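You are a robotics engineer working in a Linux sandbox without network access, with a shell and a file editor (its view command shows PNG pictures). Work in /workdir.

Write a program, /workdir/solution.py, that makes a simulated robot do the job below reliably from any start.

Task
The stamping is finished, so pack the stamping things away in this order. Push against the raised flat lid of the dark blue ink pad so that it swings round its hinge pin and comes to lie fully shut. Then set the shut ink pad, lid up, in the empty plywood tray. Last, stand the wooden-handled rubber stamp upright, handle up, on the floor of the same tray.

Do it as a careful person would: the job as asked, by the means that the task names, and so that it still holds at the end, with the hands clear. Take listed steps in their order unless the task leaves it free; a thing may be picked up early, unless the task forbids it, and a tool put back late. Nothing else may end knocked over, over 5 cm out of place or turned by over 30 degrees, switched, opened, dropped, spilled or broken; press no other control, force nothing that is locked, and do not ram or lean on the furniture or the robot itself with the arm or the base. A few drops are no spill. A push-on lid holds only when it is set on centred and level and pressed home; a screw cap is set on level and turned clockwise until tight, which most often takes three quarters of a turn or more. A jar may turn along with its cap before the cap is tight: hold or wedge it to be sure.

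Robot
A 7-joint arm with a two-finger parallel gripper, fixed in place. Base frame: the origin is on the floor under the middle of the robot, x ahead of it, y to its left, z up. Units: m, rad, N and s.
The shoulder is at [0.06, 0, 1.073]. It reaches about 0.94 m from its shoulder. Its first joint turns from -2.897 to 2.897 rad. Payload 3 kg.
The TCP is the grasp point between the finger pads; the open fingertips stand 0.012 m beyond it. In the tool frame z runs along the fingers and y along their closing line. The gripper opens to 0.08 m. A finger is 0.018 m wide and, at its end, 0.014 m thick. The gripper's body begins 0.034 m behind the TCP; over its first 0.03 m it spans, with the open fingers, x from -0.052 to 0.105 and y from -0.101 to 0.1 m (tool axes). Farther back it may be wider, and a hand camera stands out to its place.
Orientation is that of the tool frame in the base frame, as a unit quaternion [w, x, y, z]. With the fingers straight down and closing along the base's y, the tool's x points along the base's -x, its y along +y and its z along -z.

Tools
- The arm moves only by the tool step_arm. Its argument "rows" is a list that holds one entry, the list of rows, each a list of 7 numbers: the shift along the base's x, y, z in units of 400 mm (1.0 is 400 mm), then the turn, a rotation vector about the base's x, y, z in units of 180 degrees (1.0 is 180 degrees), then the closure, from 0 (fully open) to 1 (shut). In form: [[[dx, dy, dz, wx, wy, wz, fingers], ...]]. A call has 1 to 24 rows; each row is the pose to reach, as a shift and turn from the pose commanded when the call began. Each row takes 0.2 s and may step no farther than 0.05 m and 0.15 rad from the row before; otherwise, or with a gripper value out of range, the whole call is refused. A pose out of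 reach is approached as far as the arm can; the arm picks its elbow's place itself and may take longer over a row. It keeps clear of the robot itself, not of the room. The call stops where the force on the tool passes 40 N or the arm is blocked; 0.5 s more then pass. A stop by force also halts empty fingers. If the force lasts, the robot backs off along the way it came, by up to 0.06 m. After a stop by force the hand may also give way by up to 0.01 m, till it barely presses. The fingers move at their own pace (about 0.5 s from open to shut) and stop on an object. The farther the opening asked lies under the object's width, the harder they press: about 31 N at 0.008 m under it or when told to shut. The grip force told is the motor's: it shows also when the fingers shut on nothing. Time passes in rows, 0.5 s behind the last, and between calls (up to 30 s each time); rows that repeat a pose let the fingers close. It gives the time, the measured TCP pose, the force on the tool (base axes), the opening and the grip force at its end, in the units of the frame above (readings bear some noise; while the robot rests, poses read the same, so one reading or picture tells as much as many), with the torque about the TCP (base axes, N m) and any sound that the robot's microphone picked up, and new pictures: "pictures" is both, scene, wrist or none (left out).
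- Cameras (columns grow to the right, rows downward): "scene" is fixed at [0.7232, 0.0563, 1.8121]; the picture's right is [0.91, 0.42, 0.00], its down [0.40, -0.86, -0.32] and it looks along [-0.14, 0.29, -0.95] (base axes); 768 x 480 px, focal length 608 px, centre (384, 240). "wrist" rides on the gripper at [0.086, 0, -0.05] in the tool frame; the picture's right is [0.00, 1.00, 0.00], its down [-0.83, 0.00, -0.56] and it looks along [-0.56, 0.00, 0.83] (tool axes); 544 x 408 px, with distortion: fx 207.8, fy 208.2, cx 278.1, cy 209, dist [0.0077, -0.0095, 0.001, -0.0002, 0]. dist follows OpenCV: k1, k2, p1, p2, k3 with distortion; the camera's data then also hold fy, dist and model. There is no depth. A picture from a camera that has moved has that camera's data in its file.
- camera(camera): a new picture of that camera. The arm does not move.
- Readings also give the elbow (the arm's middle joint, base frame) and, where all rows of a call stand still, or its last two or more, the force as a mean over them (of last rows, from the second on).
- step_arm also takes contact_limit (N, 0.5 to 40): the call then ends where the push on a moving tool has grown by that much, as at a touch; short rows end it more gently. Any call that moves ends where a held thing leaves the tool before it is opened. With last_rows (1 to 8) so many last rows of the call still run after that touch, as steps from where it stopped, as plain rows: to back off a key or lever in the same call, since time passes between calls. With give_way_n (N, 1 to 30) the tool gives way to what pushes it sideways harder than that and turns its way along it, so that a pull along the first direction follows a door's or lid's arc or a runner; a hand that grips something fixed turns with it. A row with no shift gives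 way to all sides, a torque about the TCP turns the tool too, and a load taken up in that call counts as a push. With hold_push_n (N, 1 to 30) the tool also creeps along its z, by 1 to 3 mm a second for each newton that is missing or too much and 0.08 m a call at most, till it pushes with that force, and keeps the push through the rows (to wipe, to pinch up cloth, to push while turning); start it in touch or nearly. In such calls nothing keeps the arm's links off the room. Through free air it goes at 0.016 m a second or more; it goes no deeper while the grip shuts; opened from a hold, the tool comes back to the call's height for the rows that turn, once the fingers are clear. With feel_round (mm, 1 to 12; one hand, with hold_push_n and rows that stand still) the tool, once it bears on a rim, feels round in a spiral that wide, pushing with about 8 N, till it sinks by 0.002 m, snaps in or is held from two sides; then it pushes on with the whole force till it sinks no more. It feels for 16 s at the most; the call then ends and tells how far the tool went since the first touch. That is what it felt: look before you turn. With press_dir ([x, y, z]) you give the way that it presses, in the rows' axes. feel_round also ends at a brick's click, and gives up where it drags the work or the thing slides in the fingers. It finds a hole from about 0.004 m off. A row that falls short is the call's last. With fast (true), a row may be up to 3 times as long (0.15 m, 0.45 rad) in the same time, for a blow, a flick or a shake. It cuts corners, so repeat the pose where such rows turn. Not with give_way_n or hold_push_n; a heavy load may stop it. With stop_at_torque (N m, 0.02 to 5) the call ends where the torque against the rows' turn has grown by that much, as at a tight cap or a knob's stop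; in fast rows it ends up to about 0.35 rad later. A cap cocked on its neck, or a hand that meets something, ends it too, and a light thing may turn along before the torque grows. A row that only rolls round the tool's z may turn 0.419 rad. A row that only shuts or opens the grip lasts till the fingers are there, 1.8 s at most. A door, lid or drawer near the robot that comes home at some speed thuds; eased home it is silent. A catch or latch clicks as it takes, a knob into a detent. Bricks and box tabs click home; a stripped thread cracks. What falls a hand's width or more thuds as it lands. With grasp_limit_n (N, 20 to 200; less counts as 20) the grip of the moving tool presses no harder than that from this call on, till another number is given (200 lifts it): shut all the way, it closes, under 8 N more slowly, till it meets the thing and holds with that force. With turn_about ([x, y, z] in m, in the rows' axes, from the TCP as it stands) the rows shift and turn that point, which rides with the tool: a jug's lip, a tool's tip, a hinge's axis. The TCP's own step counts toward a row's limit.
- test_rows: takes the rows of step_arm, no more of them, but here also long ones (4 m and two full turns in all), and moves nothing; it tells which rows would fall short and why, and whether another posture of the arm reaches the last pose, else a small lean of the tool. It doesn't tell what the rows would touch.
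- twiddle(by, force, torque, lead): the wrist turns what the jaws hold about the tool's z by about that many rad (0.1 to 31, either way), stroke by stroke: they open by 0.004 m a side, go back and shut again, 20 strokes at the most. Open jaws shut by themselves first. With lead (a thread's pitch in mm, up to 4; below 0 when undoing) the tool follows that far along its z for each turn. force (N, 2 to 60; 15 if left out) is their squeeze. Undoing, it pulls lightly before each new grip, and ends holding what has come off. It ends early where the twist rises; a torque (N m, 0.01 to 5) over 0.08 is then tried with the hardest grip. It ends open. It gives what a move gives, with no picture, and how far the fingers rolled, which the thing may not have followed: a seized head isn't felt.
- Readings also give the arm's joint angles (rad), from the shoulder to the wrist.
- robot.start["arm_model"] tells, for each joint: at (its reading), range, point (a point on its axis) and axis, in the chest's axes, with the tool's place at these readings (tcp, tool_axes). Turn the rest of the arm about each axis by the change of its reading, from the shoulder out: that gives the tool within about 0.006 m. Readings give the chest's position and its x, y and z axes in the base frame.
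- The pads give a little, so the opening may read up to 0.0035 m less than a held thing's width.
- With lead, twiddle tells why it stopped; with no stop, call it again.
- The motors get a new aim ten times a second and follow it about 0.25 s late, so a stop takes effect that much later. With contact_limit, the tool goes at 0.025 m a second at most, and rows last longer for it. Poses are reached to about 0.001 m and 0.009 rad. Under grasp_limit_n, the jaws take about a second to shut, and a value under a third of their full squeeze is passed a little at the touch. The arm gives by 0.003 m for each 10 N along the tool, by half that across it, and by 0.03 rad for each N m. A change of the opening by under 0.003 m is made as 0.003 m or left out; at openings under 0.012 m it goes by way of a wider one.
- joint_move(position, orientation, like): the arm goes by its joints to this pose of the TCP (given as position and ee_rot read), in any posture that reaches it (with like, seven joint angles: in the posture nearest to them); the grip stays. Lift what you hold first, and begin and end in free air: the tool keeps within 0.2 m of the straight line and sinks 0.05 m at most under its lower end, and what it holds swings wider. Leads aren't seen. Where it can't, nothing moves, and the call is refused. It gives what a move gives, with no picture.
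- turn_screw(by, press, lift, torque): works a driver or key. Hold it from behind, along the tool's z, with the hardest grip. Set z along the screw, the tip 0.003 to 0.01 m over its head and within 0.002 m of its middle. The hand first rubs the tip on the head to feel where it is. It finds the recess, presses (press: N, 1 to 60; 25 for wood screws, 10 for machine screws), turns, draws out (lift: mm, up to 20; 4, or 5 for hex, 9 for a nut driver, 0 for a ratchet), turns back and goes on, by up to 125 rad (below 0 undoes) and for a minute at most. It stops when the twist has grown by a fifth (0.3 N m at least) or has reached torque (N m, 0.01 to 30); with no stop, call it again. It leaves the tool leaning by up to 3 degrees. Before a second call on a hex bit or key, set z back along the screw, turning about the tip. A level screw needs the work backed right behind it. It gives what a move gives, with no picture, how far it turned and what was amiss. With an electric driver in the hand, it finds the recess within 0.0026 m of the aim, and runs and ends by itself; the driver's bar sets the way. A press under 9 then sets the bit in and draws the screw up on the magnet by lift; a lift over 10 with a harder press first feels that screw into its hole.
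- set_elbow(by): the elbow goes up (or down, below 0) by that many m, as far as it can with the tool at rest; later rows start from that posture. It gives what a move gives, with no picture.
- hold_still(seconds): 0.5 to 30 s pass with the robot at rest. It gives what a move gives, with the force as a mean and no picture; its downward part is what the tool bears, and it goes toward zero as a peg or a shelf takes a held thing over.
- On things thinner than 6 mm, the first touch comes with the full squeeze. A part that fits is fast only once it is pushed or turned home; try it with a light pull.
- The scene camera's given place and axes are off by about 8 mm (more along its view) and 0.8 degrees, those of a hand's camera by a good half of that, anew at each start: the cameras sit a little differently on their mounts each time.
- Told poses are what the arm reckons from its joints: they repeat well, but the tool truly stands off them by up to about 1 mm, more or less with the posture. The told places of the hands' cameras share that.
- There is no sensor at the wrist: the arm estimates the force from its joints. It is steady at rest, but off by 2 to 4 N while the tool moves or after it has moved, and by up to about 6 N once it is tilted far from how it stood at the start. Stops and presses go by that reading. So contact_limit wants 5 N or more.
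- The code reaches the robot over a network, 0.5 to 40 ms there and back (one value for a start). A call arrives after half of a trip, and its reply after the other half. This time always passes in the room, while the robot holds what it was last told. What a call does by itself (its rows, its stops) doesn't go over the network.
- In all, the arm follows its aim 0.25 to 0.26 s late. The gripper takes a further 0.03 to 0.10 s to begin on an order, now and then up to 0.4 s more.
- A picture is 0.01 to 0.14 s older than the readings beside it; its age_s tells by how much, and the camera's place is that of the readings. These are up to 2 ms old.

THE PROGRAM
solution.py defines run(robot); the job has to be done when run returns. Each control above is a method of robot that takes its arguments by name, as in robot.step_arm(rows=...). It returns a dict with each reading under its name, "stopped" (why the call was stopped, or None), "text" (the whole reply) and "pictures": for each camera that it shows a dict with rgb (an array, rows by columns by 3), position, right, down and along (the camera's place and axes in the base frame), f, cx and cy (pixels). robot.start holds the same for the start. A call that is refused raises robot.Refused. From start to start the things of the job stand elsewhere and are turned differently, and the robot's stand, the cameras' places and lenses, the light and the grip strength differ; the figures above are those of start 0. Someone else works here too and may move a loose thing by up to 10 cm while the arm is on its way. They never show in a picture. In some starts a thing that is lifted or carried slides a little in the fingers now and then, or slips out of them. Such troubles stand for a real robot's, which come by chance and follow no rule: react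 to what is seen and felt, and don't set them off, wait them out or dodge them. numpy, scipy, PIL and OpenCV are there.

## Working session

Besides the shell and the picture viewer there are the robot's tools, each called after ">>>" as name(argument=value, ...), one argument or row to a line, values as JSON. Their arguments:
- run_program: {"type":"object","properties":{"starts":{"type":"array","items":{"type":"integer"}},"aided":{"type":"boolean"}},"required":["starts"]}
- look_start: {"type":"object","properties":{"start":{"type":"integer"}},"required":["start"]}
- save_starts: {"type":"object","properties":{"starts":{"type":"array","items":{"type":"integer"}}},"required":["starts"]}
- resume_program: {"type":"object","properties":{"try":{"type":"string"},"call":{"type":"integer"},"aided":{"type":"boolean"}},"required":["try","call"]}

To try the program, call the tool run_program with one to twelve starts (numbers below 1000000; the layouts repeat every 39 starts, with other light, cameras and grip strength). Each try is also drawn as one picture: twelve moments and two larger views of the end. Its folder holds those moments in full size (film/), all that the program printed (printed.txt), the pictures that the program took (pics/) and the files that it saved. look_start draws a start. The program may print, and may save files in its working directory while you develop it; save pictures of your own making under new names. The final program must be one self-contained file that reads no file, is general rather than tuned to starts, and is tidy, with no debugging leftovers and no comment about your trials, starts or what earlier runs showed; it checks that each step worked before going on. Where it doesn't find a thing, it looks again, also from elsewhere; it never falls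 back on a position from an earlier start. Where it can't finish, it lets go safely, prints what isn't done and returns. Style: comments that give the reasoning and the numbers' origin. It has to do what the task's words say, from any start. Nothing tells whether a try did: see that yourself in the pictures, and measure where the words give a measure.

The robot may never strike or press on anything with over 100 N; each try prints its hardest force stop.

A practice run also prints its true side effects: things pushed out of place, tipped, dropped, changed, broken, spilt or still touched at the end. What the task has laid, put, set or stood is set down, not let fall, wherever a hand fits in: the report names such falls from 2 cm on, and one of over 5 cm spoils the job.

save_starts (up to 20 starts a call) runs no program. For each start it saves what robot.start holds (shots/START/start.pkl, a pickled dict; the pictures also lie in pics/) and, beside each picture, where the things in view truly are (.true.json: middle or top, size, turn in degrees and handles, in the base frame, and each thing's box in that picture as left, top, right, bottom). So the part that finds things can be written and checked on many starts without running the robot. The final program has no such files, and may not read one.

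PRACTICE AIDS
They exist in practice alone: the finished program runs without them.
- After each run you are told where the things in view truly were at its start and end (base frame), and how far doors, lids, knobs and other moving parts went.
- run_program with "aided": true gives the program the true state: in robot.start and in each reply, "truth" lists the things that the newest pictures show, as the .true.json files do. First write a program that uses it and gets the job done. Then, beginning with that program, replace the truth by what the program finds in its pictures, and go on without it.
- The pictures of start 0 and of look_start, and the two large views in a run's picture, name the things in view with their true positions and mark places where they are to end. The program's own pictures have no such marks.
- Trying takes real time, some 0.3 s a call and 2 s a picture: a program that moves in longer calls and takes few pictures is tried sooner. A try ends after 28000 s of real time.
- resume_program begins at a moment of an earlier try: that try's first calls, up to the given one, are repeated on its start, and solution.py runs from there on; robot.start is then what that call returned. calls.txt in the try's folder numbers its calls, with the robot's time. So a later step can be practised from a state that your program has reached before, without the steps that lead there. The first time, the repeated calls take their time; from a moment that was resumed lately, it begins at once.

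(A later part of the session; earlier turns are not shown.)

```bash
cd /workdir && cat dev/p2_vision.py dev/p3_search.py
```

```text
# ------------------------------------------------------------------------------ pictures

def ramp(value, low, high):
    return np.clip((value - low) / (high - low), 0, 1).astype(np.float32)


def fill(image, points, value=1):
    """Paint the convex hull of 2-D points, to a sixteenth of a pixel."""
    corners = np.round(np.clip(points, -2e4, 2e4) * 16).astype(np.int32)
    cv2.fillConvexPoly(image, cv2.convexHull(corners), value, shift=4)


def disc(radius):
    return cv2.getStructuringElement(cv2.MORPH_ELLIPSE, (2 * radius + 1,) * 2)


def sample(image, pixels):
    pixels = pixels.astype(np.float32)
    return cv2.remap(image, pixels[..., 0], pixels[..., 1], cv2.INTER_LINEAR)


class View:
    """A picture with its camera, its colour classes and the mask of what the robot hides."""

    def __init__(self, picture, robot_parts, mount=None):
        self.rgb = np.asarray(picture["rgb"], np.float32)
        self.told_position = np.asarray(picture["position"], float)
        self.told_axes = Rotation.from_matrix(np.column_stack(
            [picture["right"], picture["down"], picture["along"]])).as_matrix()
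        self.focal = np.array([picture["f"], picture.get("fy", picture["f"])])
        self.centre = np.array([picture["cx"], picture["cy"]]) - 0.5
        self.dist = picture.get("dist", np.zeros(5))
        self.set_mount(np.zeros(6) if mount is None else mount)
        self.classify()
        self.clear = np.ones(self.rgb.shape[:2], np.float32)
        for part in robot_parts:
            fill(self.clear, self.project(part), 0)
        self.clear[:2] = self.clear[-2:] = self.clear[:, :2] = self.clear[:, -2:] = 0

    def set_mount(self, mount):
        """Correct the told camera pose by a shift and a turn in the camera's own axes."""
        self.position = self.told_position + self.told_axes @ mount[:3]
        self.axes = self.told_axes @ turn(mount[3:])

    def classify(self):
        # Log colour ratios do not change with shade; the grey bench gives the white balance.
        log = np.log(cv2.GaussianBlur(self.rgb, (0, 0), 0.7) + 8)
        blue = log[..., 2] - log[..., 0]
        green = log[..., 1] - (log[..., 0] + log[..., 2]) / 2
        light = log.mean(2)
        neutral = (abs(blue) < 0.2) & (abs(green) < 0.1) & (light > np.log(70))
        if neutral.any():
            blue, green, light = (c - np.median(c[neutral]) for c in (blue, green, light))
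        light = np.exp(light)
        # In (blue, green) the pad is at (0.6, -0.2), the stamp's handle at (-0.9, 0), its
        # block at (-0.8, 0.15), the tray at (-0.5, 0.08) and the floor at (-0.4, 0.03).
        hue = green / np.maximum(abs(blue), 0.05)
        strong = ramp(-blue, 0.45, 0.65)
        self.colour = {
            "blue": ramp(blue, 0.08, 0.25) * ramp(-hue, 0.05, 0.18),
            "wood": ramp(-blue, 0.15, 0.3) * ramp(hue, 0.0, 0.06) * ramp(-hue, -0.3, -0.23),
            "ochre": strong * ramp(hue, 0.06, 0.12) * ramp(-hue, -0.29, -0.23),
            "russet": strong * ramp(hue, -0.12, -0.07) * ramp(-hue, -0.12, -0.06),
            "grey": ramp(-np.hypot(blue, 2 * green), -0.22, -0.14) * ramp(light, 0.25, 0.4),
        }
        # What sets each thing off from its surroundings; the pad's rim is nearly black.
        self.relief = {
            "pad": np.clip(ramp(blue, 0.0, 0.4) + 0.7 * ramp(-light, -0.45, -0.25)
                           * ramp(blue, -0.15, 0.0), 0, 1),
            "tray": ramp(-blue, 0.05, 0.45),
            "stamp": ramp(-blue, 0.15, 0.85),
        }

    def project(self, points):
        local = (points - self.position) @ self.axes
        depth = np.maximum(local[..., 2], 0.005)
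        x, y = local[..., 0] / depth, local[..., 1] / depth
        k1, k2, p1, p2, k3 = self.dist
        r2 = np.minimum(x * x + y * y, 3.0)     # the lens model holds within the picture only
        gain = 1 + r2 * (k1 + r2 * (k2 + r2 * k3)) + 2 * np.clip(p1 * y + p2 * x, -0.01, 0.01)
        return np.stack([x * gain + p2 * r2, y * gain + p1 * r2], -1) * self.focal + self.centre

    def cast(self, points, z):
        """Where points appear on the plane at height z, as seen from this camera."""
        rays = points - self.position
        return self.position[:2] + rays[:, :2] * (z - self.position[2]) / np.minimum(
            rays[:, 2:], -0.01)


class Grid:
    """A square raster on a level plane."""

    def __init__(self, middle, half, cell, z):
        self.cell, self.z = cell, z
        self.size = 2 * int(round(half / cell)) + 1
        self.corner = np.asarray(middle[:2], float) - cell * (self.size // 2)
        steps = np.arange(self.size) * cell
        x, y = np.meshgrid(self.corner[0] + steps, self.corner[1] + steps)
        self.points = np.dstack([x, y, np.full_like(x, z)])

    def index(self, points):
        return (np.asarray(points)[..., :2] - self.corner) / self.cell

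    def blank(self):
        return np.zeros((self.size, self.size), np.float32)

    def top_view(self, view):
        """The colour classes of a picture laid onto this raster, and where they are known."""
        pixels = view.project(self.points)
        seen = sample(view.clear, pixels)
        return {name: sample(c, pixels) * seen for name, c in view.colour.items()}, seen

    def read(self, raster, points):
        cells = np.clip(np.round(self.index(points)).astype(int), 0, self.size - 1)
        return raster[cells[..., 1], cells[..., 0]]


def outline(view, parts):
    """Points about every 3 px along the visible outline of a set of convex parts.

    Each is given as two vertex numbers and a fraction, with its pixel and outward normal.
    """
    pixels = view.project(np.vstack([points for points, _ in parts]))
    hulls, first = [], 0
    for points, _ in parts:
        own = np.arange(first, first + len(points))
        hulls.append(own[cv2.convexHull(pixels[own].astype(np.float32),
                                        returnPoints=False).ravel()])
        first += len(points)
    sides = []
    for hull in hulls:
        along = np.roll(pixels[hull], -1, 0) - pixels[hull]
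        length = np.maximum(np.linalg.norm(along, axis=1), 1e-6)
        sides.append((length, np.c_[along[:, 1], -along[:, 0]] / length[:, None]))
    rows = []
    for k, (hull, (length, normal)) in enumerate(zip(hulls, sides)):
        ends = np.cumsum(length)
        run = np.linspace(0, ends[-1], int(np.clip(ends[-1] / 3, 12, 160)), endpoint=False)
        side = np.searchsorted(ends, run, side="right")
        part = 1 - (ends[side] - run) / length[side]
        a, b = hull[side], np.roll(hull, -1)[side]
        at = pixels[a] + part[:, None] * (pixels[b] - pixels[a])
        keep = np.ones(len(at), bool)
        for m, (other, (_, other_normal)) in enumerate(zip(hulls, sides)):
            if m != k:
                probe = (at + 1.5 * normal[side])[:, None] - pixels[other]
                keep &= (probe * other_normal).sum(2).max(1) > 1.0
        rows.append(np.c_[a, b, part, normal[side]][keep])
    rows = np.vstack(rows)
    return rows[:, 0].astype(int), rows[:, 1].astype(int), rows[:, 2:3], rows[:, 3:]


def find_edges(view, name, pixels, normals, reach):
    """The distance along each normal to the thing's edge, whether one was found, and
    whether that stretch of the outline is in view at all."""
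    steps = np.arange(-reach - 4, reach + 4.1, 0.5)
    line = pixels[:, None] + steps[:, None] * normals[:, None]
    clear = sample(view.clear, line)
    total = np.cumsum(sample(view.relief[name], line), 1)
    at = np.arange(8, len(steps) - 8)
    drop = (total[:, at - 1] - total[:, at - 7] - total[:, at + 6] + total[:, at]) / 6
    drop *= np.minimum(clear[:, at - 5], clear[:, at + 5]) > 0.99
    best = at[np.argmax(drop * (1 - 0.4 * (steps[at] / reach) ** 2), 1)]
    rows = np.arange(len(pixels))
    # The edge is where the colour changes fastest from the thing's to its background's.
    near = sample(view.rgb, line)[rows[:, None], best[:, None] + np.arange(-6, 7)]
    change = near[:, -2:].mean(1) - near[:, :2].mean(1)
    slope = np.maximum(((near[:, 2:] - near[:, :-2]) * change[:, None]).sum(2), 0)
    weight = np.maximum(slope - 0.5 * slope.max(1, keepdims=True), 0) + 1e-9
    offset = steps[best] + weight @ np.arange(-2.5, 2.6, 0.5) / weight.sum(1)
    return offset, drop[rows, best - 8] > 0.25, clear[:, len(steps) // 2] > 0.99


# The stated error of the wrist camera's pose: 5 mm (more along its view) and half a degree.
MOUNT_SPREAD = np.array([0.005, 0.005, 0.009, 0.008, 0.008, 0.008])


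def fit(name, pose, spread, views, reaches=(12, 7, 4, 3, 2), mount=None):
    """Fit a thing's outline to the edges in some views.

    spread says how far each pose number may be from its first guess (0 holds it). With a
    mount, the wrist camera's pose error is fitted too. Returns the pose, the share of the
    visible outline that lies on edges, and the mount.
    """
    state = np.r_[pose, np.zeros(6) if mount is None else mount]
    prior = np.r_[pose, np.zeros(6)]
    spread = np.r_[spread, MOUNT_SPREAD * (mount is not None)]
    free = np.flatnonzero(spread)

    def predict(values, chosen):
        points = vertices(name, values[:7])
        result = []
        for view, (a, b, part, _) in zip(views, chosen):
            if mount is not None:
                view.set_mount(values[7:])
            result.append(view.project(points[a] + part * (points[b] - points[a])))
        return result

    for reach in reaches:
        chosen = [outline(view, shape(name, state[:7])) for view in views]
        pixels = predict(state, chosen)
        edges = [find_edges(v, name, p, c[3], reach) for v, p, c in zip(views, pixels, chosen)]
        offset, found, visible = (np.concatenate(column) for column in zip(*edges))
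        normals, start = np.vstack([c[3] for c in chosen]), np.vstack(pixels)
        slopes = np.column_stack([
            ((np.vstack(predict(state + 1e-5 * np.eye(13)[k], chosen)) - start)
             * normals).sum(1) / 1e-5 for k in free])
        step = np.zeros(len(free))
        for scale in (reach, reach / 2, reach / 4, reach / 4):
            miss = offset - slopes @ step
            # Neighbouring edge points share their errors, so each counts as good to 2 px.
            weight = found / (1 + (miss / scale) ** 2) ** 2 / 2.0 ** 2
            step = np.linalg.solve(
                slopes.T * weight @ slopes + np.diag(spread[free] ** -2.0),
                slopes.T @ (weight * offset) + (prior - state)[free] / spread[free] ** 2)
        state[free] += step
    predict(state, chosen)
    on_edge = found & visible & (abs(offset - slopes @ step) < 1.3)
    return state[:7], on_edge.sum() / max(visible.sum(), 0.5 * len(visible)), state[7:]


# ------------------------------------------------------------------------ finding things

def guesses(name, lids):
    """The ways in which a thing can rest, as poses over the origin."""
    if name == "pad":
        return [[0, 0, BENCH_Z, yaw, 0, 0, lid] for lid in lids
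                for yaw in np.radians(np.arange(0, 360, 10))]
    poses = [[0, 0, BENCH_Z, yaw, 0, 0, 0]
             for yaw in np.radians(np.arange(0, 180, 6 if name == "tray" else 12))]
    if name == "stamp":
        # Fallen over, it lies on a long side of its block, or on an end and on the knob.
        for yaw in np.radians(np.arange(0, 360, 12)):
            poses.append([0, 0, BENCH_Z + STAMP_HALF[1], yaw, 0, np.pi / 2, 0])
            poses.append([0, 0, BENCH_Z + 0.033, yaw, np.radians(110), 0, 0])
    return poses


def masks(name, pose, canvas, place):
    """The thing's silhouette for each of its colours; place maps its points to the canvas."""
    drawn = {}
    for points, colour in shape(name, pose):
        part = np.zeros(canvas, np.float32)
        fill(part, place(points))
        for other in drawn.values():
            other *= 1 - part       # parts are listed from the bottom up
        drawn[colour] = np.maximum(drawn.get(colour, 0), part)
    return drawn


def colour_match(view, name, pose):
    """How well the worst part has its own colour, and how much of the thing is in view."""
    drawn = masks(name, pose, view.clear.shape, view.project)
    whole = sum(drawn.values())
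    area = cv2.contourArea(cv2.convexHull(view.project(vertices(name, pose)).astype(np.float32)))
    shares = [(view.colour[colour] * part * view.clear).sum() / (part * view.clear).sum()
              for colour, part in drawn.items() if (part * view.clear).sum() > 0.08 * whole.sum()]
    in_picture = min(1.0, 1.5 * whole.sum() / max(area, 1))    # the hull also spans the gaps
    return min(shares, default=0.0), in_picture * (whole * view.clear).sum() / max(whole.sum(), 1)


def blobs(view, name, middle, radius, bench):
    """Middles of the patches that have the thing's colour and about its size, on the bench."""
    grid = Grid(middle, radius, 0.003, BENCH_Z + 0.015)
    colour, least, most = {"pad": ("blue", 0.0015, 0.05), "tray": ("wood", 0.005, 0.06),
                           "stamp": ("russet", 0.00012, 0.006)}[name]       # areas in m2
    patch = grid.top_view(view)[0][colour] > 0.5
    if name == "tray":
        patch &= bench.depth(grid.points) > 0.025       # the floor is wood as well
    patch = cv2.morphologyEx(patch.astype(np.uint8), cv2.MORPH_CLOSE, disc(1))
    _, _, stats, centres = cv2.connectedComponentsWithStats(patch)
    areas = stats[:, cv2.CC_STAT_AREA] * grid.cell ** 2
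    found = [grid.corner + centres[k] * grid.cell for k in range(1, len(areas))
             if least < areas[k] < most]
    found = [xy for xy in found if bench.depth(xy) > -0.05 and apart(xy, SHOULDER) < 1.1]
    return sorted(found, key=lambda xy: apart(xy, middle))[:6]


def match(view, name, xy, lids, bench):
    """The resting poses whose silhouettes best cover the patch at xy."""
    if name == "stamp":     # the patch is the knob, which shows beyond the stamp's foot
        xy = xy + (view.position[:2] - xy) * 0.02 / (view.position[2] - BENCH_Z)
    cell, half = (0.0015, 0.1) if name == "stamp" else (0.003, 0.16)
    stencil = Grid(xy, half, cell, BENCH_Z + 0.015)
    grid = Grid(xy, half + 0.07, cell, stencil.z)
    colour, seen = grid.top_view(view)
    on_bench = ramp(bench.depth(grid.points), 0.0, 0.02)
    gain = {"blue": 2.5 * colour["blue"] - seen,
            "wood": (2 * colour["wood"] - seen) * np.maximum(on_bench, 1 - colour["wood"]),
            "ochre": 2.5 * colour["ochre"] + colour["russet"] - seen,
            "russet": 2.5 * colour["russet"] + colour["ochre"] - seen}
    ranked = []
    for guess in guesses(name, lids):
        pose = np.array(guess, float)
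        pose[:2] = xy
        drawn = masks(name, pose, (stencil.size,) * 2,
                      lambda points: stencil.index(view.cast(points, stencil.z)))
        score = sum(cv2.matchTemplate(gain[c], part, cv2.TM_CCORR) for c, part in drawn.items())
        _, peak, _, corner = cv2.minMaxLoc(score)
        pose[:2] += grid.corner + np.array(corner) * cell - stencil.corner
        ranked.append((peak, pose))
    ranked.sort(key=lambda entry: -entry[0])
    distinct = []
    for peak, pose in ranked:
        if peak > 0.75 * ranked[0][0] and all(
                np.abs(wrap(pose[YAW:] - other[YAW:])).max() > 0.3 for other in distinct):
            distinct.append(pose)
    return distinct[:4]


def freedom(name, loose=False):
    """Spread of a first guess: flat on its support, or loose in height and tilt as well."""
    z, slant = (0.01, 0.2) if loose else (0, 0)
    return np.array([0.02, 0.02, z, 0.3, slant, slant, 0.3 * (name == "pad")])


def detect(view, name, middle, radius, lids, bench):
    """The best fit of a thing within radius of middle in one view, or None."""
    best, best_score = None, 0.25
    for xy in blobs(view, name, middle, radius, bench):
        for guess in match(view, name, xy, lids, bench):
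            size = view.focal[0] * 0.008 / np.linalg.norm(guess[:3] - view.position)
            first = int(np.clip(size, 3, 12))       # 8 mm, the error of a coarse match
            pose, share, _ = fit(name, guess, freedom(name), [view], (first, first, 3, 2))
            tint, visible = colour_match(view, name, pose)
            if visible > 0.4 and share * tint > best_score:
                best, best_score = pose, share * tint
    return best


class Bench:
    """The bench's outline and its clutter, from scene pictures."""

    def __init__(self):
        self.grid = Grid(SHOULDER, 1.2, 0.005, BENCH_Z)
        self.grey, self.seen = self.grid.blank(), self.grid.blank()
        self.inside, self.busy = self.grid.blank(), self.grid.blank()

    def add_outline(self, view):
        colour, seen = self.grid.top_view(view)
        self.grey = np.where(seen > 0.99, colour["grey"], self.grey)
        self.seen = np.maximum(self.seen, seen > 0.99)
        # The opening removes glints on the floor; the hull takes in what lies on the bench.
        patch = cv2.morphologyEx((self.grey > 0.5).astype(np.uint8), cv2.MORPH_OPEN, disc(5))
        count, labels = cv2.connectedComponents(patch)
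        reach = np.linalg.norm(self.grid.points[..., :2] - SHOULDER[:2], axis=2)
        votes = np.bincount(labels[(reach > 0.45) & (reach < 0.9)], minlength=count + 1)
        top = np.zeros_like(patch)
        if votes[1:].max() > 0:
            fill(top, np.argwhere(labels == 1 + votes[1:].argmax())[:, ::-1])
        self.inside = self.grid.cell * (cv2.distanceTransform(top, cv2.DIST_L2, 5)
                                        - cv2.distanceTransform(1 - top, cv2.DIST_L2, 5))

    def add_clutter(self, view, things):
        """Whatever is coloured or dark on the bench, apart from the things of the job."""
        colour, seen = self.grid.top_view(view)
        own = self.grid.blank()
        for name, pose in things.items():
            fill(own, self.grid.index(view.cast(vertices(name, pose), BENCH_Z)))
        busy = (colour["grey"] < 0.3) & (cv2.dilate(own, disc(4)) == 0) & (self.inside > 0.02)
        busy = cv2.morphologyEx(busy.astype(np.uint8), cv2.MORPH_OPEN, disc(1))
        self.busy = np.where(seen > 0.99, busy, self.busy).astype(np.float32)

    def depth(self, points):
        """How far points lie inside the bench's edge."""
        return self.grid.read(self.inside, points)

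    def room(self, points):
        """How far points lie from the clutter."""
        free = (self.busy < 0.5).astype(np.uint8)
        return self.grid.read(cv2.distanceTransform(free, cv2.DIST_L2, 5), points) * self.grid.cell
```

```bash
cd /workdir && cat dev/p4_arm.py dev/mod.py dev/t_scene.py dev/lib0.py dev/e2.py tr.py
```

```text
# ------------------------------------------------------------------------------- the arm

TIP = 0.0115            # the fingertips stand this far beyond the TCP
OPEN = 0.08
BALL = lathe([(-1, 0.4), (-0.4, 1), (0.4, 1), (1, 0.4)], 8)


def tool_pose(reading):
    w, x, y, z = reading["ee_rot"]
    return np.array(reading["position"], float), Rotation.from_quat([x, y, z, w]).as_matrix()


def hand_silhouette(reading):
    """The fingers and the palm as convex parts, a little large, to mask the wrist picture."""
    position, rotation = tool_pose(reading)
    half = reading["width"] / 2
    parts = [box((-0.05, 0.022), (-0.11, 0.11), (-0.034, -0.06))]
    for s in (1, -1):
        parts.append(box((-0.011, 0.011), (s * (half - 0.003), s * (half + 0.017)),
                         (-0.012, 0.014)))
        parts.append(np.vstack([
            box((-0.012, 0.012), (s * half, s * (half + 0.018)), (-0.008,)),
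            box((-0.013, 0.015), (s * (half + 0.003), s * (half + 0.033)), (-0.04,))]))
    return [part @ rotation.T + position for part in parts]


def arm_silhouette(reading, model):
    """The whole arm as convex parts, to mask the scene picture."""
    rotation, shift = np.eye(3), np.array(reading["chest position"], float)
    joints = []
    for point, axis, at, now in zip(model["point"], model["axis"], model["at"],
                                    reading["joint angles"]):
        joints.append(rotation @ point + shift)
        rotation = rotation @ turn(np.array(axis) * (now - at))
        shift = joints[-1] - rotation @ point
    position, tool = tool_pose(reading)
    palm = position - 0.09 * tool[:, 2]
    links = [(at_height(SHOULDER, 0.72), SHOULDER, 0.12), (SHOULDER, joints[3], 0.11),
             (joints[3], joints[4], 0.11), (joints[4], position - 0.21 * tool[:, 2], 0.075),
             (position - 0.23 * tool[:, 2], palm, 0.065)]
    parts = [np.vstack([a + radius * BALL, b + radius * BALL]) for a, b, radius in links]
    parts.append(box((-0.045, 0.045), (-0.11, 0.11), (-0.12, -0.03)) @ tool.T + position)
    parts.append(box((0, 0.11), (-0.025, 0.025), (-0.09, -0.03)) @ tool.T + position)
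    return parts + hand_silhouette(reading)

import glob,pickle,sys
sys.path.insert(0,'/workdir')
exec(''.join(open(f).read() for f in sorted(glob.glob('/workdir/dev/p[0-9]_*.py'))))
np.set_printoptions(precision=4,suppress=True,linewidth=160)
def draw(view,items,scale=1):
    im=view.rgb[:,:,::-1].astype(np.uint8).copy(); im[view.clear<.5]//=2
    im=cv2.resize(im,None,fx=scale,fy=scale,interpolation=cv2.INTER_CUBIC)
    for n,p in items:
        for pts,_ in shape(n,p):
            h=cv2.convexHull((((view.project(pts)+.5)*scale-.5)*16).astype(np.int32)); cv2.polylines(im,[h],True,(0,255,0),1,cv2.LINE_AA,4)
    return im
def truepose(T):
    d={}
    for x in T:
        n=x['name']
        if n=='ink pad': d['pad']=x
        if n=='lid of the ink pad': d['lid']=x
        if n=='rubber stamp': d['stamp']=x
        if n=='plywood tray' and 'top' in x: d['tray']=x
    o={}
    if 'pad' in d and 'lid' in d:
        ax=d['lid']['axis']; y=np.radians(d['pad']['yaw']); c=np.array(d['pad']['centre'])
        if (np.array(d['lid']['pivot'])-c)@unit(y+np.pi/2)<0: y+=np.pi
        o['pad']=np.r_[c-UP*0.007,y,0,0,np.radians(d['lid']['now'])]
    if 'stamp' in d: o['stamp']=np.r_[np.array(d['stamp']['centre'])-UP*0.035,np.radians(d['stamp']['yaw']),0,0,0]
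    if 'tray' in d: o['tray']=np.r_[np.array(d['tray']['top'])-UP*0.005,np.radians(d['tray']['yaw']),0,0,0]
    return o
def fing(l):
    q=l['ee_rot'];R=Rotation.from_quat([q[1],q[2],q[3],q[0]]).as_matrix();p=np.array(l['position']);w=l['width']/2
    P=[]
    for s in(1,-1):
        P.append(box((-.012,.012),(s*(w-.003),s*(w+.017)),(-.012,.015)))
        P.append(np.vstack([box((-.012,.012),(s*w,s*(w+.018)),(-.008,)),box((-.013,.015),(s*(w+.003),s*(w+.033)),(-.04,))]))
    P.append(box((-.05,.022),(-.11,.11),(-.034,-.06)))
    return [x@R.T+p for x in P]
exec(open('/workdir/dev/mod.py').read())
import json,time
ims=[]
for i in map(int,sys.argv[1:]) if sys.argv[1:] else range(40):
    s=pickle.load(open(f'shots/{i}/start.pkl','rb')); T=truepose(json.load(open(f'shots/{i}/pics/000_scene.true.json'))['things'])
    t0=time.time()
    v=View(s['pictures']['scene'],arm_silhouette(s,s['arm_model'])); b=Bench(); b.add_outline(v)
    found={};o=''
    for n in('pad','stamp','tray'):
        p=detect(v,n,SHOULDER,1.1,np.radians([105]),b)
        if p is None: o+=' %s NONE'%n; continue
        found[n]=p; d=p-T[n]; dy=wrap(d[3]) if n=='pad' else wrap(2*d[3])/2
        o+=' | %s %3.0f %3.0f y%3.0f %s q%.2f %.2f %.2f'%(n,d[0]*1e3,d[1]*1e3,np.degrees(dy),'l%.0f'%np.degrees(p[6]) if n=='pad' else 'LYING' if tilt(p)>.1 else '',fit(n,p,freedom(n),[v],(2,))[1],*colour_match(v,n,p))
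    b.add_clutter(v,found)
    print(i,o,'%.1fs'%(time.time()-t0))
    im=draw(v,found.items())
    for lev,col in((b.inside>0,(0,0,255)),(b.busy>.5,(255,0,255))):
        for c in cv2.findContours(lev.astype(np.uint8),cv2.RETR_LIST,cv2.CHAIN_APPROX_SIMPLE)[0]:
            P=np.c_[b.grid.corner+c[:,0]*b.grid.cell,np.full(len(c),BENCH_Z)]; cv2.polylines(im,[v.project(P).astype(np.int32)],True,col,2)
    cv2.putText(im,str(i),(10,30),0,1,(0,0,255),2); ims.append(cv2.resize(im,(384,240),interpolation=cv2.INTER_AREA))
while len(ims)%5: ims.append(ims[0]*0)
cv2.imwrite('z.png',np.vstack([np.hstack(ims[k:k+5]) for k in range(0,len(ims),5)]))
import numpy as np, pickle, cv2
from scipy.spatial.transform import Rotation as Rot
Z=np.array([0,0,1.])
def q2R(q): return Rot.from_quat([q[1],q[2],q[3],q[0]]).as_matrix()
def down(yaw):
    x=np.array([np.cos(yaw),np.sin(yaw),0]); z=-Z
    return np.column_stack([x,np.cross(z,x),z])
def unit(a): return np.array([np.cos(a),np.sin(a),0])
class Arm:
    def __init__(s,robot):
        s.r=robot; s.last=robot.start; s.g=1-robot.start['width']/0.08; s.g=max(s.g,0); s.log=[]
    @property
    def p(s): return np.array(s.last['position'])
    @property
    def R(s): return q2R(s.last['ee_rot'])
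    def path(s,poses,g=None,step=0.04,astep=0.14,**kw):
        if g is not None: s.g=g
        P=[];p0,R0=s.p,s.R
        for p,R in poses:
            R=R0 if R is None else R
            w=Rot.from_matrix(R@R0.T).as_rotvec()
            n=max(1,int(np.ceil(max(np.linalg.norm(p-p0)/step,np.linalg.norm(w)/astep))))
            for k in range(1,n+1): P.append((p0+(p-p0)*k/n,Rot.from_rotvec(w*k/n).as_matrix()@R0))
            p0,R0=np.array(p),R
        pb,Rb=s.p,s.R
        while P:
            c,P=P[:20],P[20:]
            rows=[list((p-pb)/0.4)+list(Rot.from_matrix(R@Rb.T).as_rotvec()/np.pi)+[s.g] for p,R in c]
            s.last=s.r.step_arm(rows=[[[float(v) for v in r] for r in rows]],**kw)
            pb,Rb=c[-1]
            if s.last['stopped']: break
        l=s.last
        print('move t=%.1f'%l['t'],l['position'],'err',np.round(1000*(s.p-p0),1),'F',l['contact_force'],'w',l['width'],l['finger_force'],'stop',l['stopped'],np.round(l['joint angles'],2))
        return l
    def go(s,p,R=None,**kw): return s.path([(np.array(p,float),R)],**kw)
    def grip(s,g,**kw):
        s.g=g; s.last=s.r.step_arm(rows=[[[0,0,0,0,0,0,g]]*3],**kw); print('grip',s.last['width'],s.last['finger_force'],s.last['contact_force'])
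    def snap(s,cam='wrist',tag=''):
        r=s.r.camera(camera=cam); s.log.append((tag,cam,r,s.last)); pickle.dump(s.log,open('log.pkl','wb'))
        return r
def tr(r):
    d={}
    T=r['truth']
    if isinstance(T,dict): T=T.get('things',T)
    for x in T:
        n=x['name']
        if n=='ink pad': d['pad']=x
        if n=='lid of the ink pad': d['lid']=x
        if n=='rubber stamp': d['stamp']=x
        if n=='plywood tray' and 'top' in x: d['tray']=x
    return d
def run(robot):
    a=Arm(robot)
    d=tr(robot.start)
    def show(r):
        t=tr(r); print('   ',{k:(v.get('centre',v.get('top')),v.get('yaw',v.get('now')),v.get('tilt')) for k,v in t.items()}); d.update(t); return t
    def near(y,p):
        az=np.arctan2(p[1],p[0]-.06)
        return y if np.cos(y-az-np.pi)>0 else y+np.pi
    def pad():
        c=np.array(d['pad']['centre']); piv=np.array(d['lid']['pivot']); h=piv-c; h[2]=0; h/=np.linalg.norm(h); return c,piv,h,np.arctan2(h[1],h[0])
    show(robot.start)
    c,piv,h,ha=pad()
    R=down(near(ha,c))
    a.go([c[0],c[1],0.95],R,g=0); show(a.snap()); c,piv,h,ha=pad();R=down(near(ha,c))
    a.go(piv+h*0.04+Z*0.11,R,g=1); show(a.snap()); c,piv,h,ha=pad(); a.go(piv+h*0.04+Z*0.067)
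    P=[]
    for ang in [100,85,70,55,40,25,12,4,0]:
        t=np.radians(ang); u=-h*np.cos(t)+Z*np.sin(t); n=h*np.sin(t)+Z*np.cos(t)
        P.append((piv+0.055*u+0.005*n+h*0.009*np.sin(t)**0.3+Z*0.0115,R))
    a.path(P,step=0.008); a.go(a.p+Z*0.08); a.grip(0); show(a.snap())
    c,piv,h,ha=pad(); R=down(near(ha+np.pi/2,c))
    a.go([c[0],c[1],0.86],R); show(a.snap()); c,piv,h,ha=pad(); R=down(near(ha+np.pi/2,c))
    a.go([c[0],c[1],0.80],R); a.go([c[0],c[1],0.80],R); a.go([c[0],c[1],0.7745],R,contact_limit=6); a.grip(1); show(a.snap())
    a.go(a.p+Z*0.036); show(a.snap())
    t=np.array(d['tray']['top']); ta=near(np.radians(d['tray']['yaw']),t); tp=t+unit(ta)*0.04
    p0=a.p; R0=a.R; w=Rot.from_matrix(down(ta)@R0.T).as_rotvec()
    for k in (1,2,3):
        a.go(p0+(np.array([tp[0],tp[1],p0[2]])-p0)*k/3,Rot.from_rotvec(w*k/3).as_matrix()@R0,step=0.02); show(a.snap())
        if a.last['stopped']: print(a.last['text']); a.go(a.p+Z*0.1,g=0); show(a.snap()); return
    t=np.array(d['tray']['top']); ta=near(np.radians(d['tray']['yaw']),t); tp=t+unit(ta)*0.04
    a.go([tp[0],tp[1],p0[2]],down(ta)); a.go([tp[0],tp[1],0.777],down(ta),contact_limit=6); a.grip(0); a.go(a.p+Z*0.12); show(a.snap())
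    s=np.array(d['stamp']['centre']); sa=near(np.radians(d['stamp']['yaw']),s)
    a.go([s[0],s[1],0.9],down(sa)); show(a.snap())
    s=np.array(d['stamp']['centre']); sa=near(np.radians(d['stamp']['yaw']),s)
    a.go([s[0],s[1],0.86],down(sa)); a.go([s[0],s[1],0.816],down(sa)); a.grip(1); show(a.snap())
    a.go(a.p+Z*0.036); show(a.snap())
    tp=t-unit(ta)*0.06
    p0=a.p; R0=a.R; w=Rot.from_matrix(down(ta)@R0.T).as_rotvec()
    for k in (1,2,3):
        a.go(p0+(np.array([tp[0],tp[1],p0[2]])-p0)*k/3,Rot.from_rotvec(w*k/3).as_matrix()@R0,step=0.02); show(a.snap())
        if a.last['stopped']: print(a.last['text']); a.go(a.p+Z*0.1,g=0); show(a.snap()); return
    a.go([tp[0],tp[1],0.81],down(ta),contact_limit=6); a.grip(0); a.go(a.p+Z*0.1); show(a.snap())
import pickle,json,numpy as np
def load(i):
    s=pickle.load(open(f'/workdir/shots/{i}/start.pkl','rb'))
    t=json.load(open(f'/workdir/shots/{i}/pics/000_scene.true.json'))['things']
    d={}
    for x in t:
        n=x['name']
        if n=='ink pad': d['pad']=x
        if n=='lid of the ink pad': d['lid']=x
        if n=='rubber stamp': d['stamp']=x
        if n=='plywood tray' and 'top' in x: d['tray']=x
    return s,d
```

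```bash
cd /workdir && time python3 dev/t_scene.py 2>&1 | cut -c1-200
```

```text
0  | pad   3  15 y -1 l104 q0.99 0.94 1.00 | stamp   4  16 y -1  q0.94 0.66 1.00 | tray   8  20 y  1  q0.50 0.95 1.00 1.1s
1  | pad  -2   5 y -0 l103 q0.99 0.93 1.00 | stamp   1   4 y  0  q0.89 0.72 1.00 | tray  -1  -1 y -0  q0.56 0.94 0.97 0.8s
2  | pad   8  -3 y  2 l105 q0.94 0.94 1.00 | stamp  11  -6 y -2  q0.81 0.61 1.00 | tray   8 -11 y  1  q0.98 0.99 0.94 0.7s
3  | pad   9   1 y -1 l103 q0.99 0.94 1.00 | stamp -26 602 y 48  q0.67 0.80 0.69 | tray  19   6 y  0  q0.53 0.94 1.00 1.0s
4  | pad  -4  15 y  0 l104 q0.93 0.93 1.00 | stamp  -5  14 y  0  q1.00 0.72 1.00 | tray  -7  11 y  0  q0.54 0.97 1.00 1.0s
5  | pad  -1  15 y  0 l104 q0.77 0.93 1.00 | stamp  -3  14 y  2  q0.88 0.74 1.00 | tray   1   9 y  1  q0.56 0.96 0.93 0.8s
6  | pad  -3  10 y  0 l104 q0.98 0.96 1.00 | stamp  -2  10 y -1  q0.97 0.65 1.00 | tray  -6   9 y  0  q0.79 0.97 0.97 0.7s
7  | pad   8  -1 y -0 l104 q0.98 0.92 1.00 | stamp  11   1 y -1  q0.83 0.63 1.00 | tray  12  -0 y -1  q0.53 0.96 1.00 0.6s
8  | pad  17 -10 y -0 l107 q1.00 0.94 1.00 | stamp  13  -9 y -1  q0.93 0.65 1.00 | tray  13 -10 y  0  q0.55 0.95 1.00 1.3s
9  | pad  10   5 y -0 l103 q0.99 0.92 1.00 | stamp  10   5 y  2  q0.97 0.56 1.00 | tray  13  -4 y -0  q0.46 0.93 1.00 1.0s
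10  | pad  -4   1 y  0 l105 q0.99 0.94 1.00 | stamp  -4  -0 y  1  q1.00 0.65 1.00 | tray  -8   4 y -1  q0.45 0.94 1.00 1.3s
11  | pad  -5  -2 y -1 l104 q0.97 0.93 1.00 | stamp  -4  -2 y  0  q0.97 0.70 1.00 | tray  -2  -5 y -4  q0.33 0.93 1.00 0.7s
12  | pad -11  -9 y -1 l106 q1.00 0.93 1.00 stamp NONE | tray -11  -6 y -0  q0.63 0.79 0.75 0.6s
13  | pad  21 -10 y -1 l106 q1.00 0.94 1.00 | stamp  16  -9 y -1  q1.00 0.68 1.00 | tray   9  -6 y -1  q0.75 0.97 0.64 1.2s
14  | pad  11   7 y -2 l105 q0.99 0.97 1.00 | stamp  12  12 y -1  q1.00 0.76 1.00 | tray  12  16 y -1  q0.89 0.98 1.00 0.6s
15  | pad   0  11 y -0 l105 q0.96 0.94 1.00 | stamp  -3  13 y -0  q0.92 0.65 1.00 | tray  -4  15 y -1  q0.49 0.98 1.00 0.5s
16  | pad  -5  -2 y  0 l105 q1.00 0.92 1.00 | stamp  -6  -2 y  2  q0.97 0.73 1.00 | tray  -5   1 y -0  q0.73 0.96 0.99 0.5s
17  | pad   3  -2 y -1 l104 q0.99 0.94 1.00 | stamp   3  -1 y -1  q0.92 0.75 1.00 | tray   4  -3 y -1  q0.50 0.96 1.00 0.8s
18  | pad  -9   9 y -0 l104 q0.97 0.89 1.00 | stamp  -5  10 y  1  q1.00 0.61 1.00 | tray -11  16 y -0  q0.57 0.95 1.00 1.4s
19  | pad   4 -16 y -0 l106 q0.95 0.89 1.00 | stamp   5  -8 y -2  q1.00 0.68 1.00 | tray   6  -1 y -1  q0.80 0.99 1.00 0.7s
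20  | pad  -3  11 y -0 l106 q1.00 0.95 1.00 | stamp  -6  13 y -0  q1.00 0.75 1.00 | tray -11  17 y -1  q0.82 0.99 1.00 0.7s
21  | pad  11   3 y  1 l105 q0.99 0.92 1.00 | stamp  10   3 y -1  q0.93 0.67 1.00 | tray   1   1 y  0  q0.48 0.92 1.00 0.6s
22  | pad  -6   9 y  1 l104 q0.65 0.73 1.00 | stamp  -4   1 y  1  q0.92 0.66 1.00 tray NONE 0.6s
23  | pad -10   4 y  0 l104 q0.99 0.90 1.00 | stamp -10   2 y  1  q0.90 0.67 1.00 | tray  -8   1 y -1  q0.59 0.96 1.00 0.7s
24  | pad  15 -24 y  1 l106 q0.92 0.86 1.00 | stamp  13 -25 y  2  q1.00 0.52 1.00 | tray  19 -29 y -3  q0.59 0.92 1.00 0.9s
25  | pad  -6 -25 y -2 l103 q0.76 0.88 1.00 | stamp  -0 -26 y  4  q0.82 0.72 1.00 tray NONE 0.6s
26  | pad   4  -0 y -0 l104 q0.94 0.92 1.00 | stamp   5  -0 y -1  q0.97 0.69 1.00 | tray   1  -5 y  0  q0.48 0.93 1.00 0.5s
27  | pad  -8   0 y -1 l104 q0.99 0.94 1.00 | stamp  -6   6 y -3  q0.95 0.70 1.00 | tray -10   8 y -1  q0.83 0.98 1.00 0.7s
28  | pad   6   8 y  0 l103 q0.90 0.93 1.00 | stamp   8   9 y  1  q0.74 0.78 1.00 | tray  13   2 y -0  q0.50 0.93 1.00 1.0s
29  | pad  -7  -8 y  1 l105 q0.99 0.95 1.00 | stamp  -8  -9 y  1  q0.90 0.67 1.00 | tray -12 -13 y  0  q0.57 0.97 1.00 0.9s
30  | pad  12  16 y  0 l104 q0.96 0.94 1.00 | stamp  12  15 y  0  q1.00 0.77 1.00 tray NONE 0.6s
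31  | pad  -6 -17 y  0 l105 q1.00 0.96 1.00 | stamp  -4 -17 y -1  q0.98 0.78 1.00 | tray  -4 -10 y -0  q0.69 0.96 0.60 0.6s
32  | pad   8  -6 y -0 l105 q1.00 0.95 1.00 | stamp   7  -4 y -3  q0.97 0.70 1.00 | tray   4  -2 y -0  q0.49 0.97 1.00 0.7s
33  | pad  18   7 y -0 l105 q0.76 0.86 1.00 | stamp  18   9 y -1  q1.00 0.79 1.00 | tray  20  11 y -1  q0.66 0.96 1.00 0.6s
34  | pad -19   6 y -1 l104 q0.98 0.87 1.00 | stamp -11   5 y -1  q0.92 0.61 1.00 | tray 735 -697 y 80  q0.50 0.94 1.00 0.8s
35  | pad   8   7 y -0 l105 q1.00 0.90 1.00 | stamp   6   7 y  0  q0.95 0.49 1.00 | tray   4   8 y -0  q0.73 0.94 1.00 1.3s
36  | pad  -2   0 y  1 l105 q0.98 0.91 1.00 | stamp  -4   1 y  2  q0.88 0.56 1.00 | tray  -8  -6 y  1  q0.54 0.95 1.00 1.3s
37  | pad  11  -6 y -0 l105 q0.98 0.89 1.00 | stamp   9  -5 y  2  q0.96 0.59 1.00 | tray   4 -11 y  1  q0.50 0.97 1.00 1.0s
38  | pad  -7 -17 y  1 l105 q1.00 0.93 1.00 | stamp  -7 -17 y  3  q0.94 0.63 1.00 | tray -14 -20 y  1  q0.47 0.96 1.00 0.7s
39  | pad -18  -2 y  0 l105 q0.99 0.96 1.00 | stamp -17  -3 y  1  q0.95 0.70 1.00 | tray -20  -2 y  1  q0.67 0.97 1.00 0.6s
real	0m33.859s
user	0m34.557s
sys	0m1.301s
```

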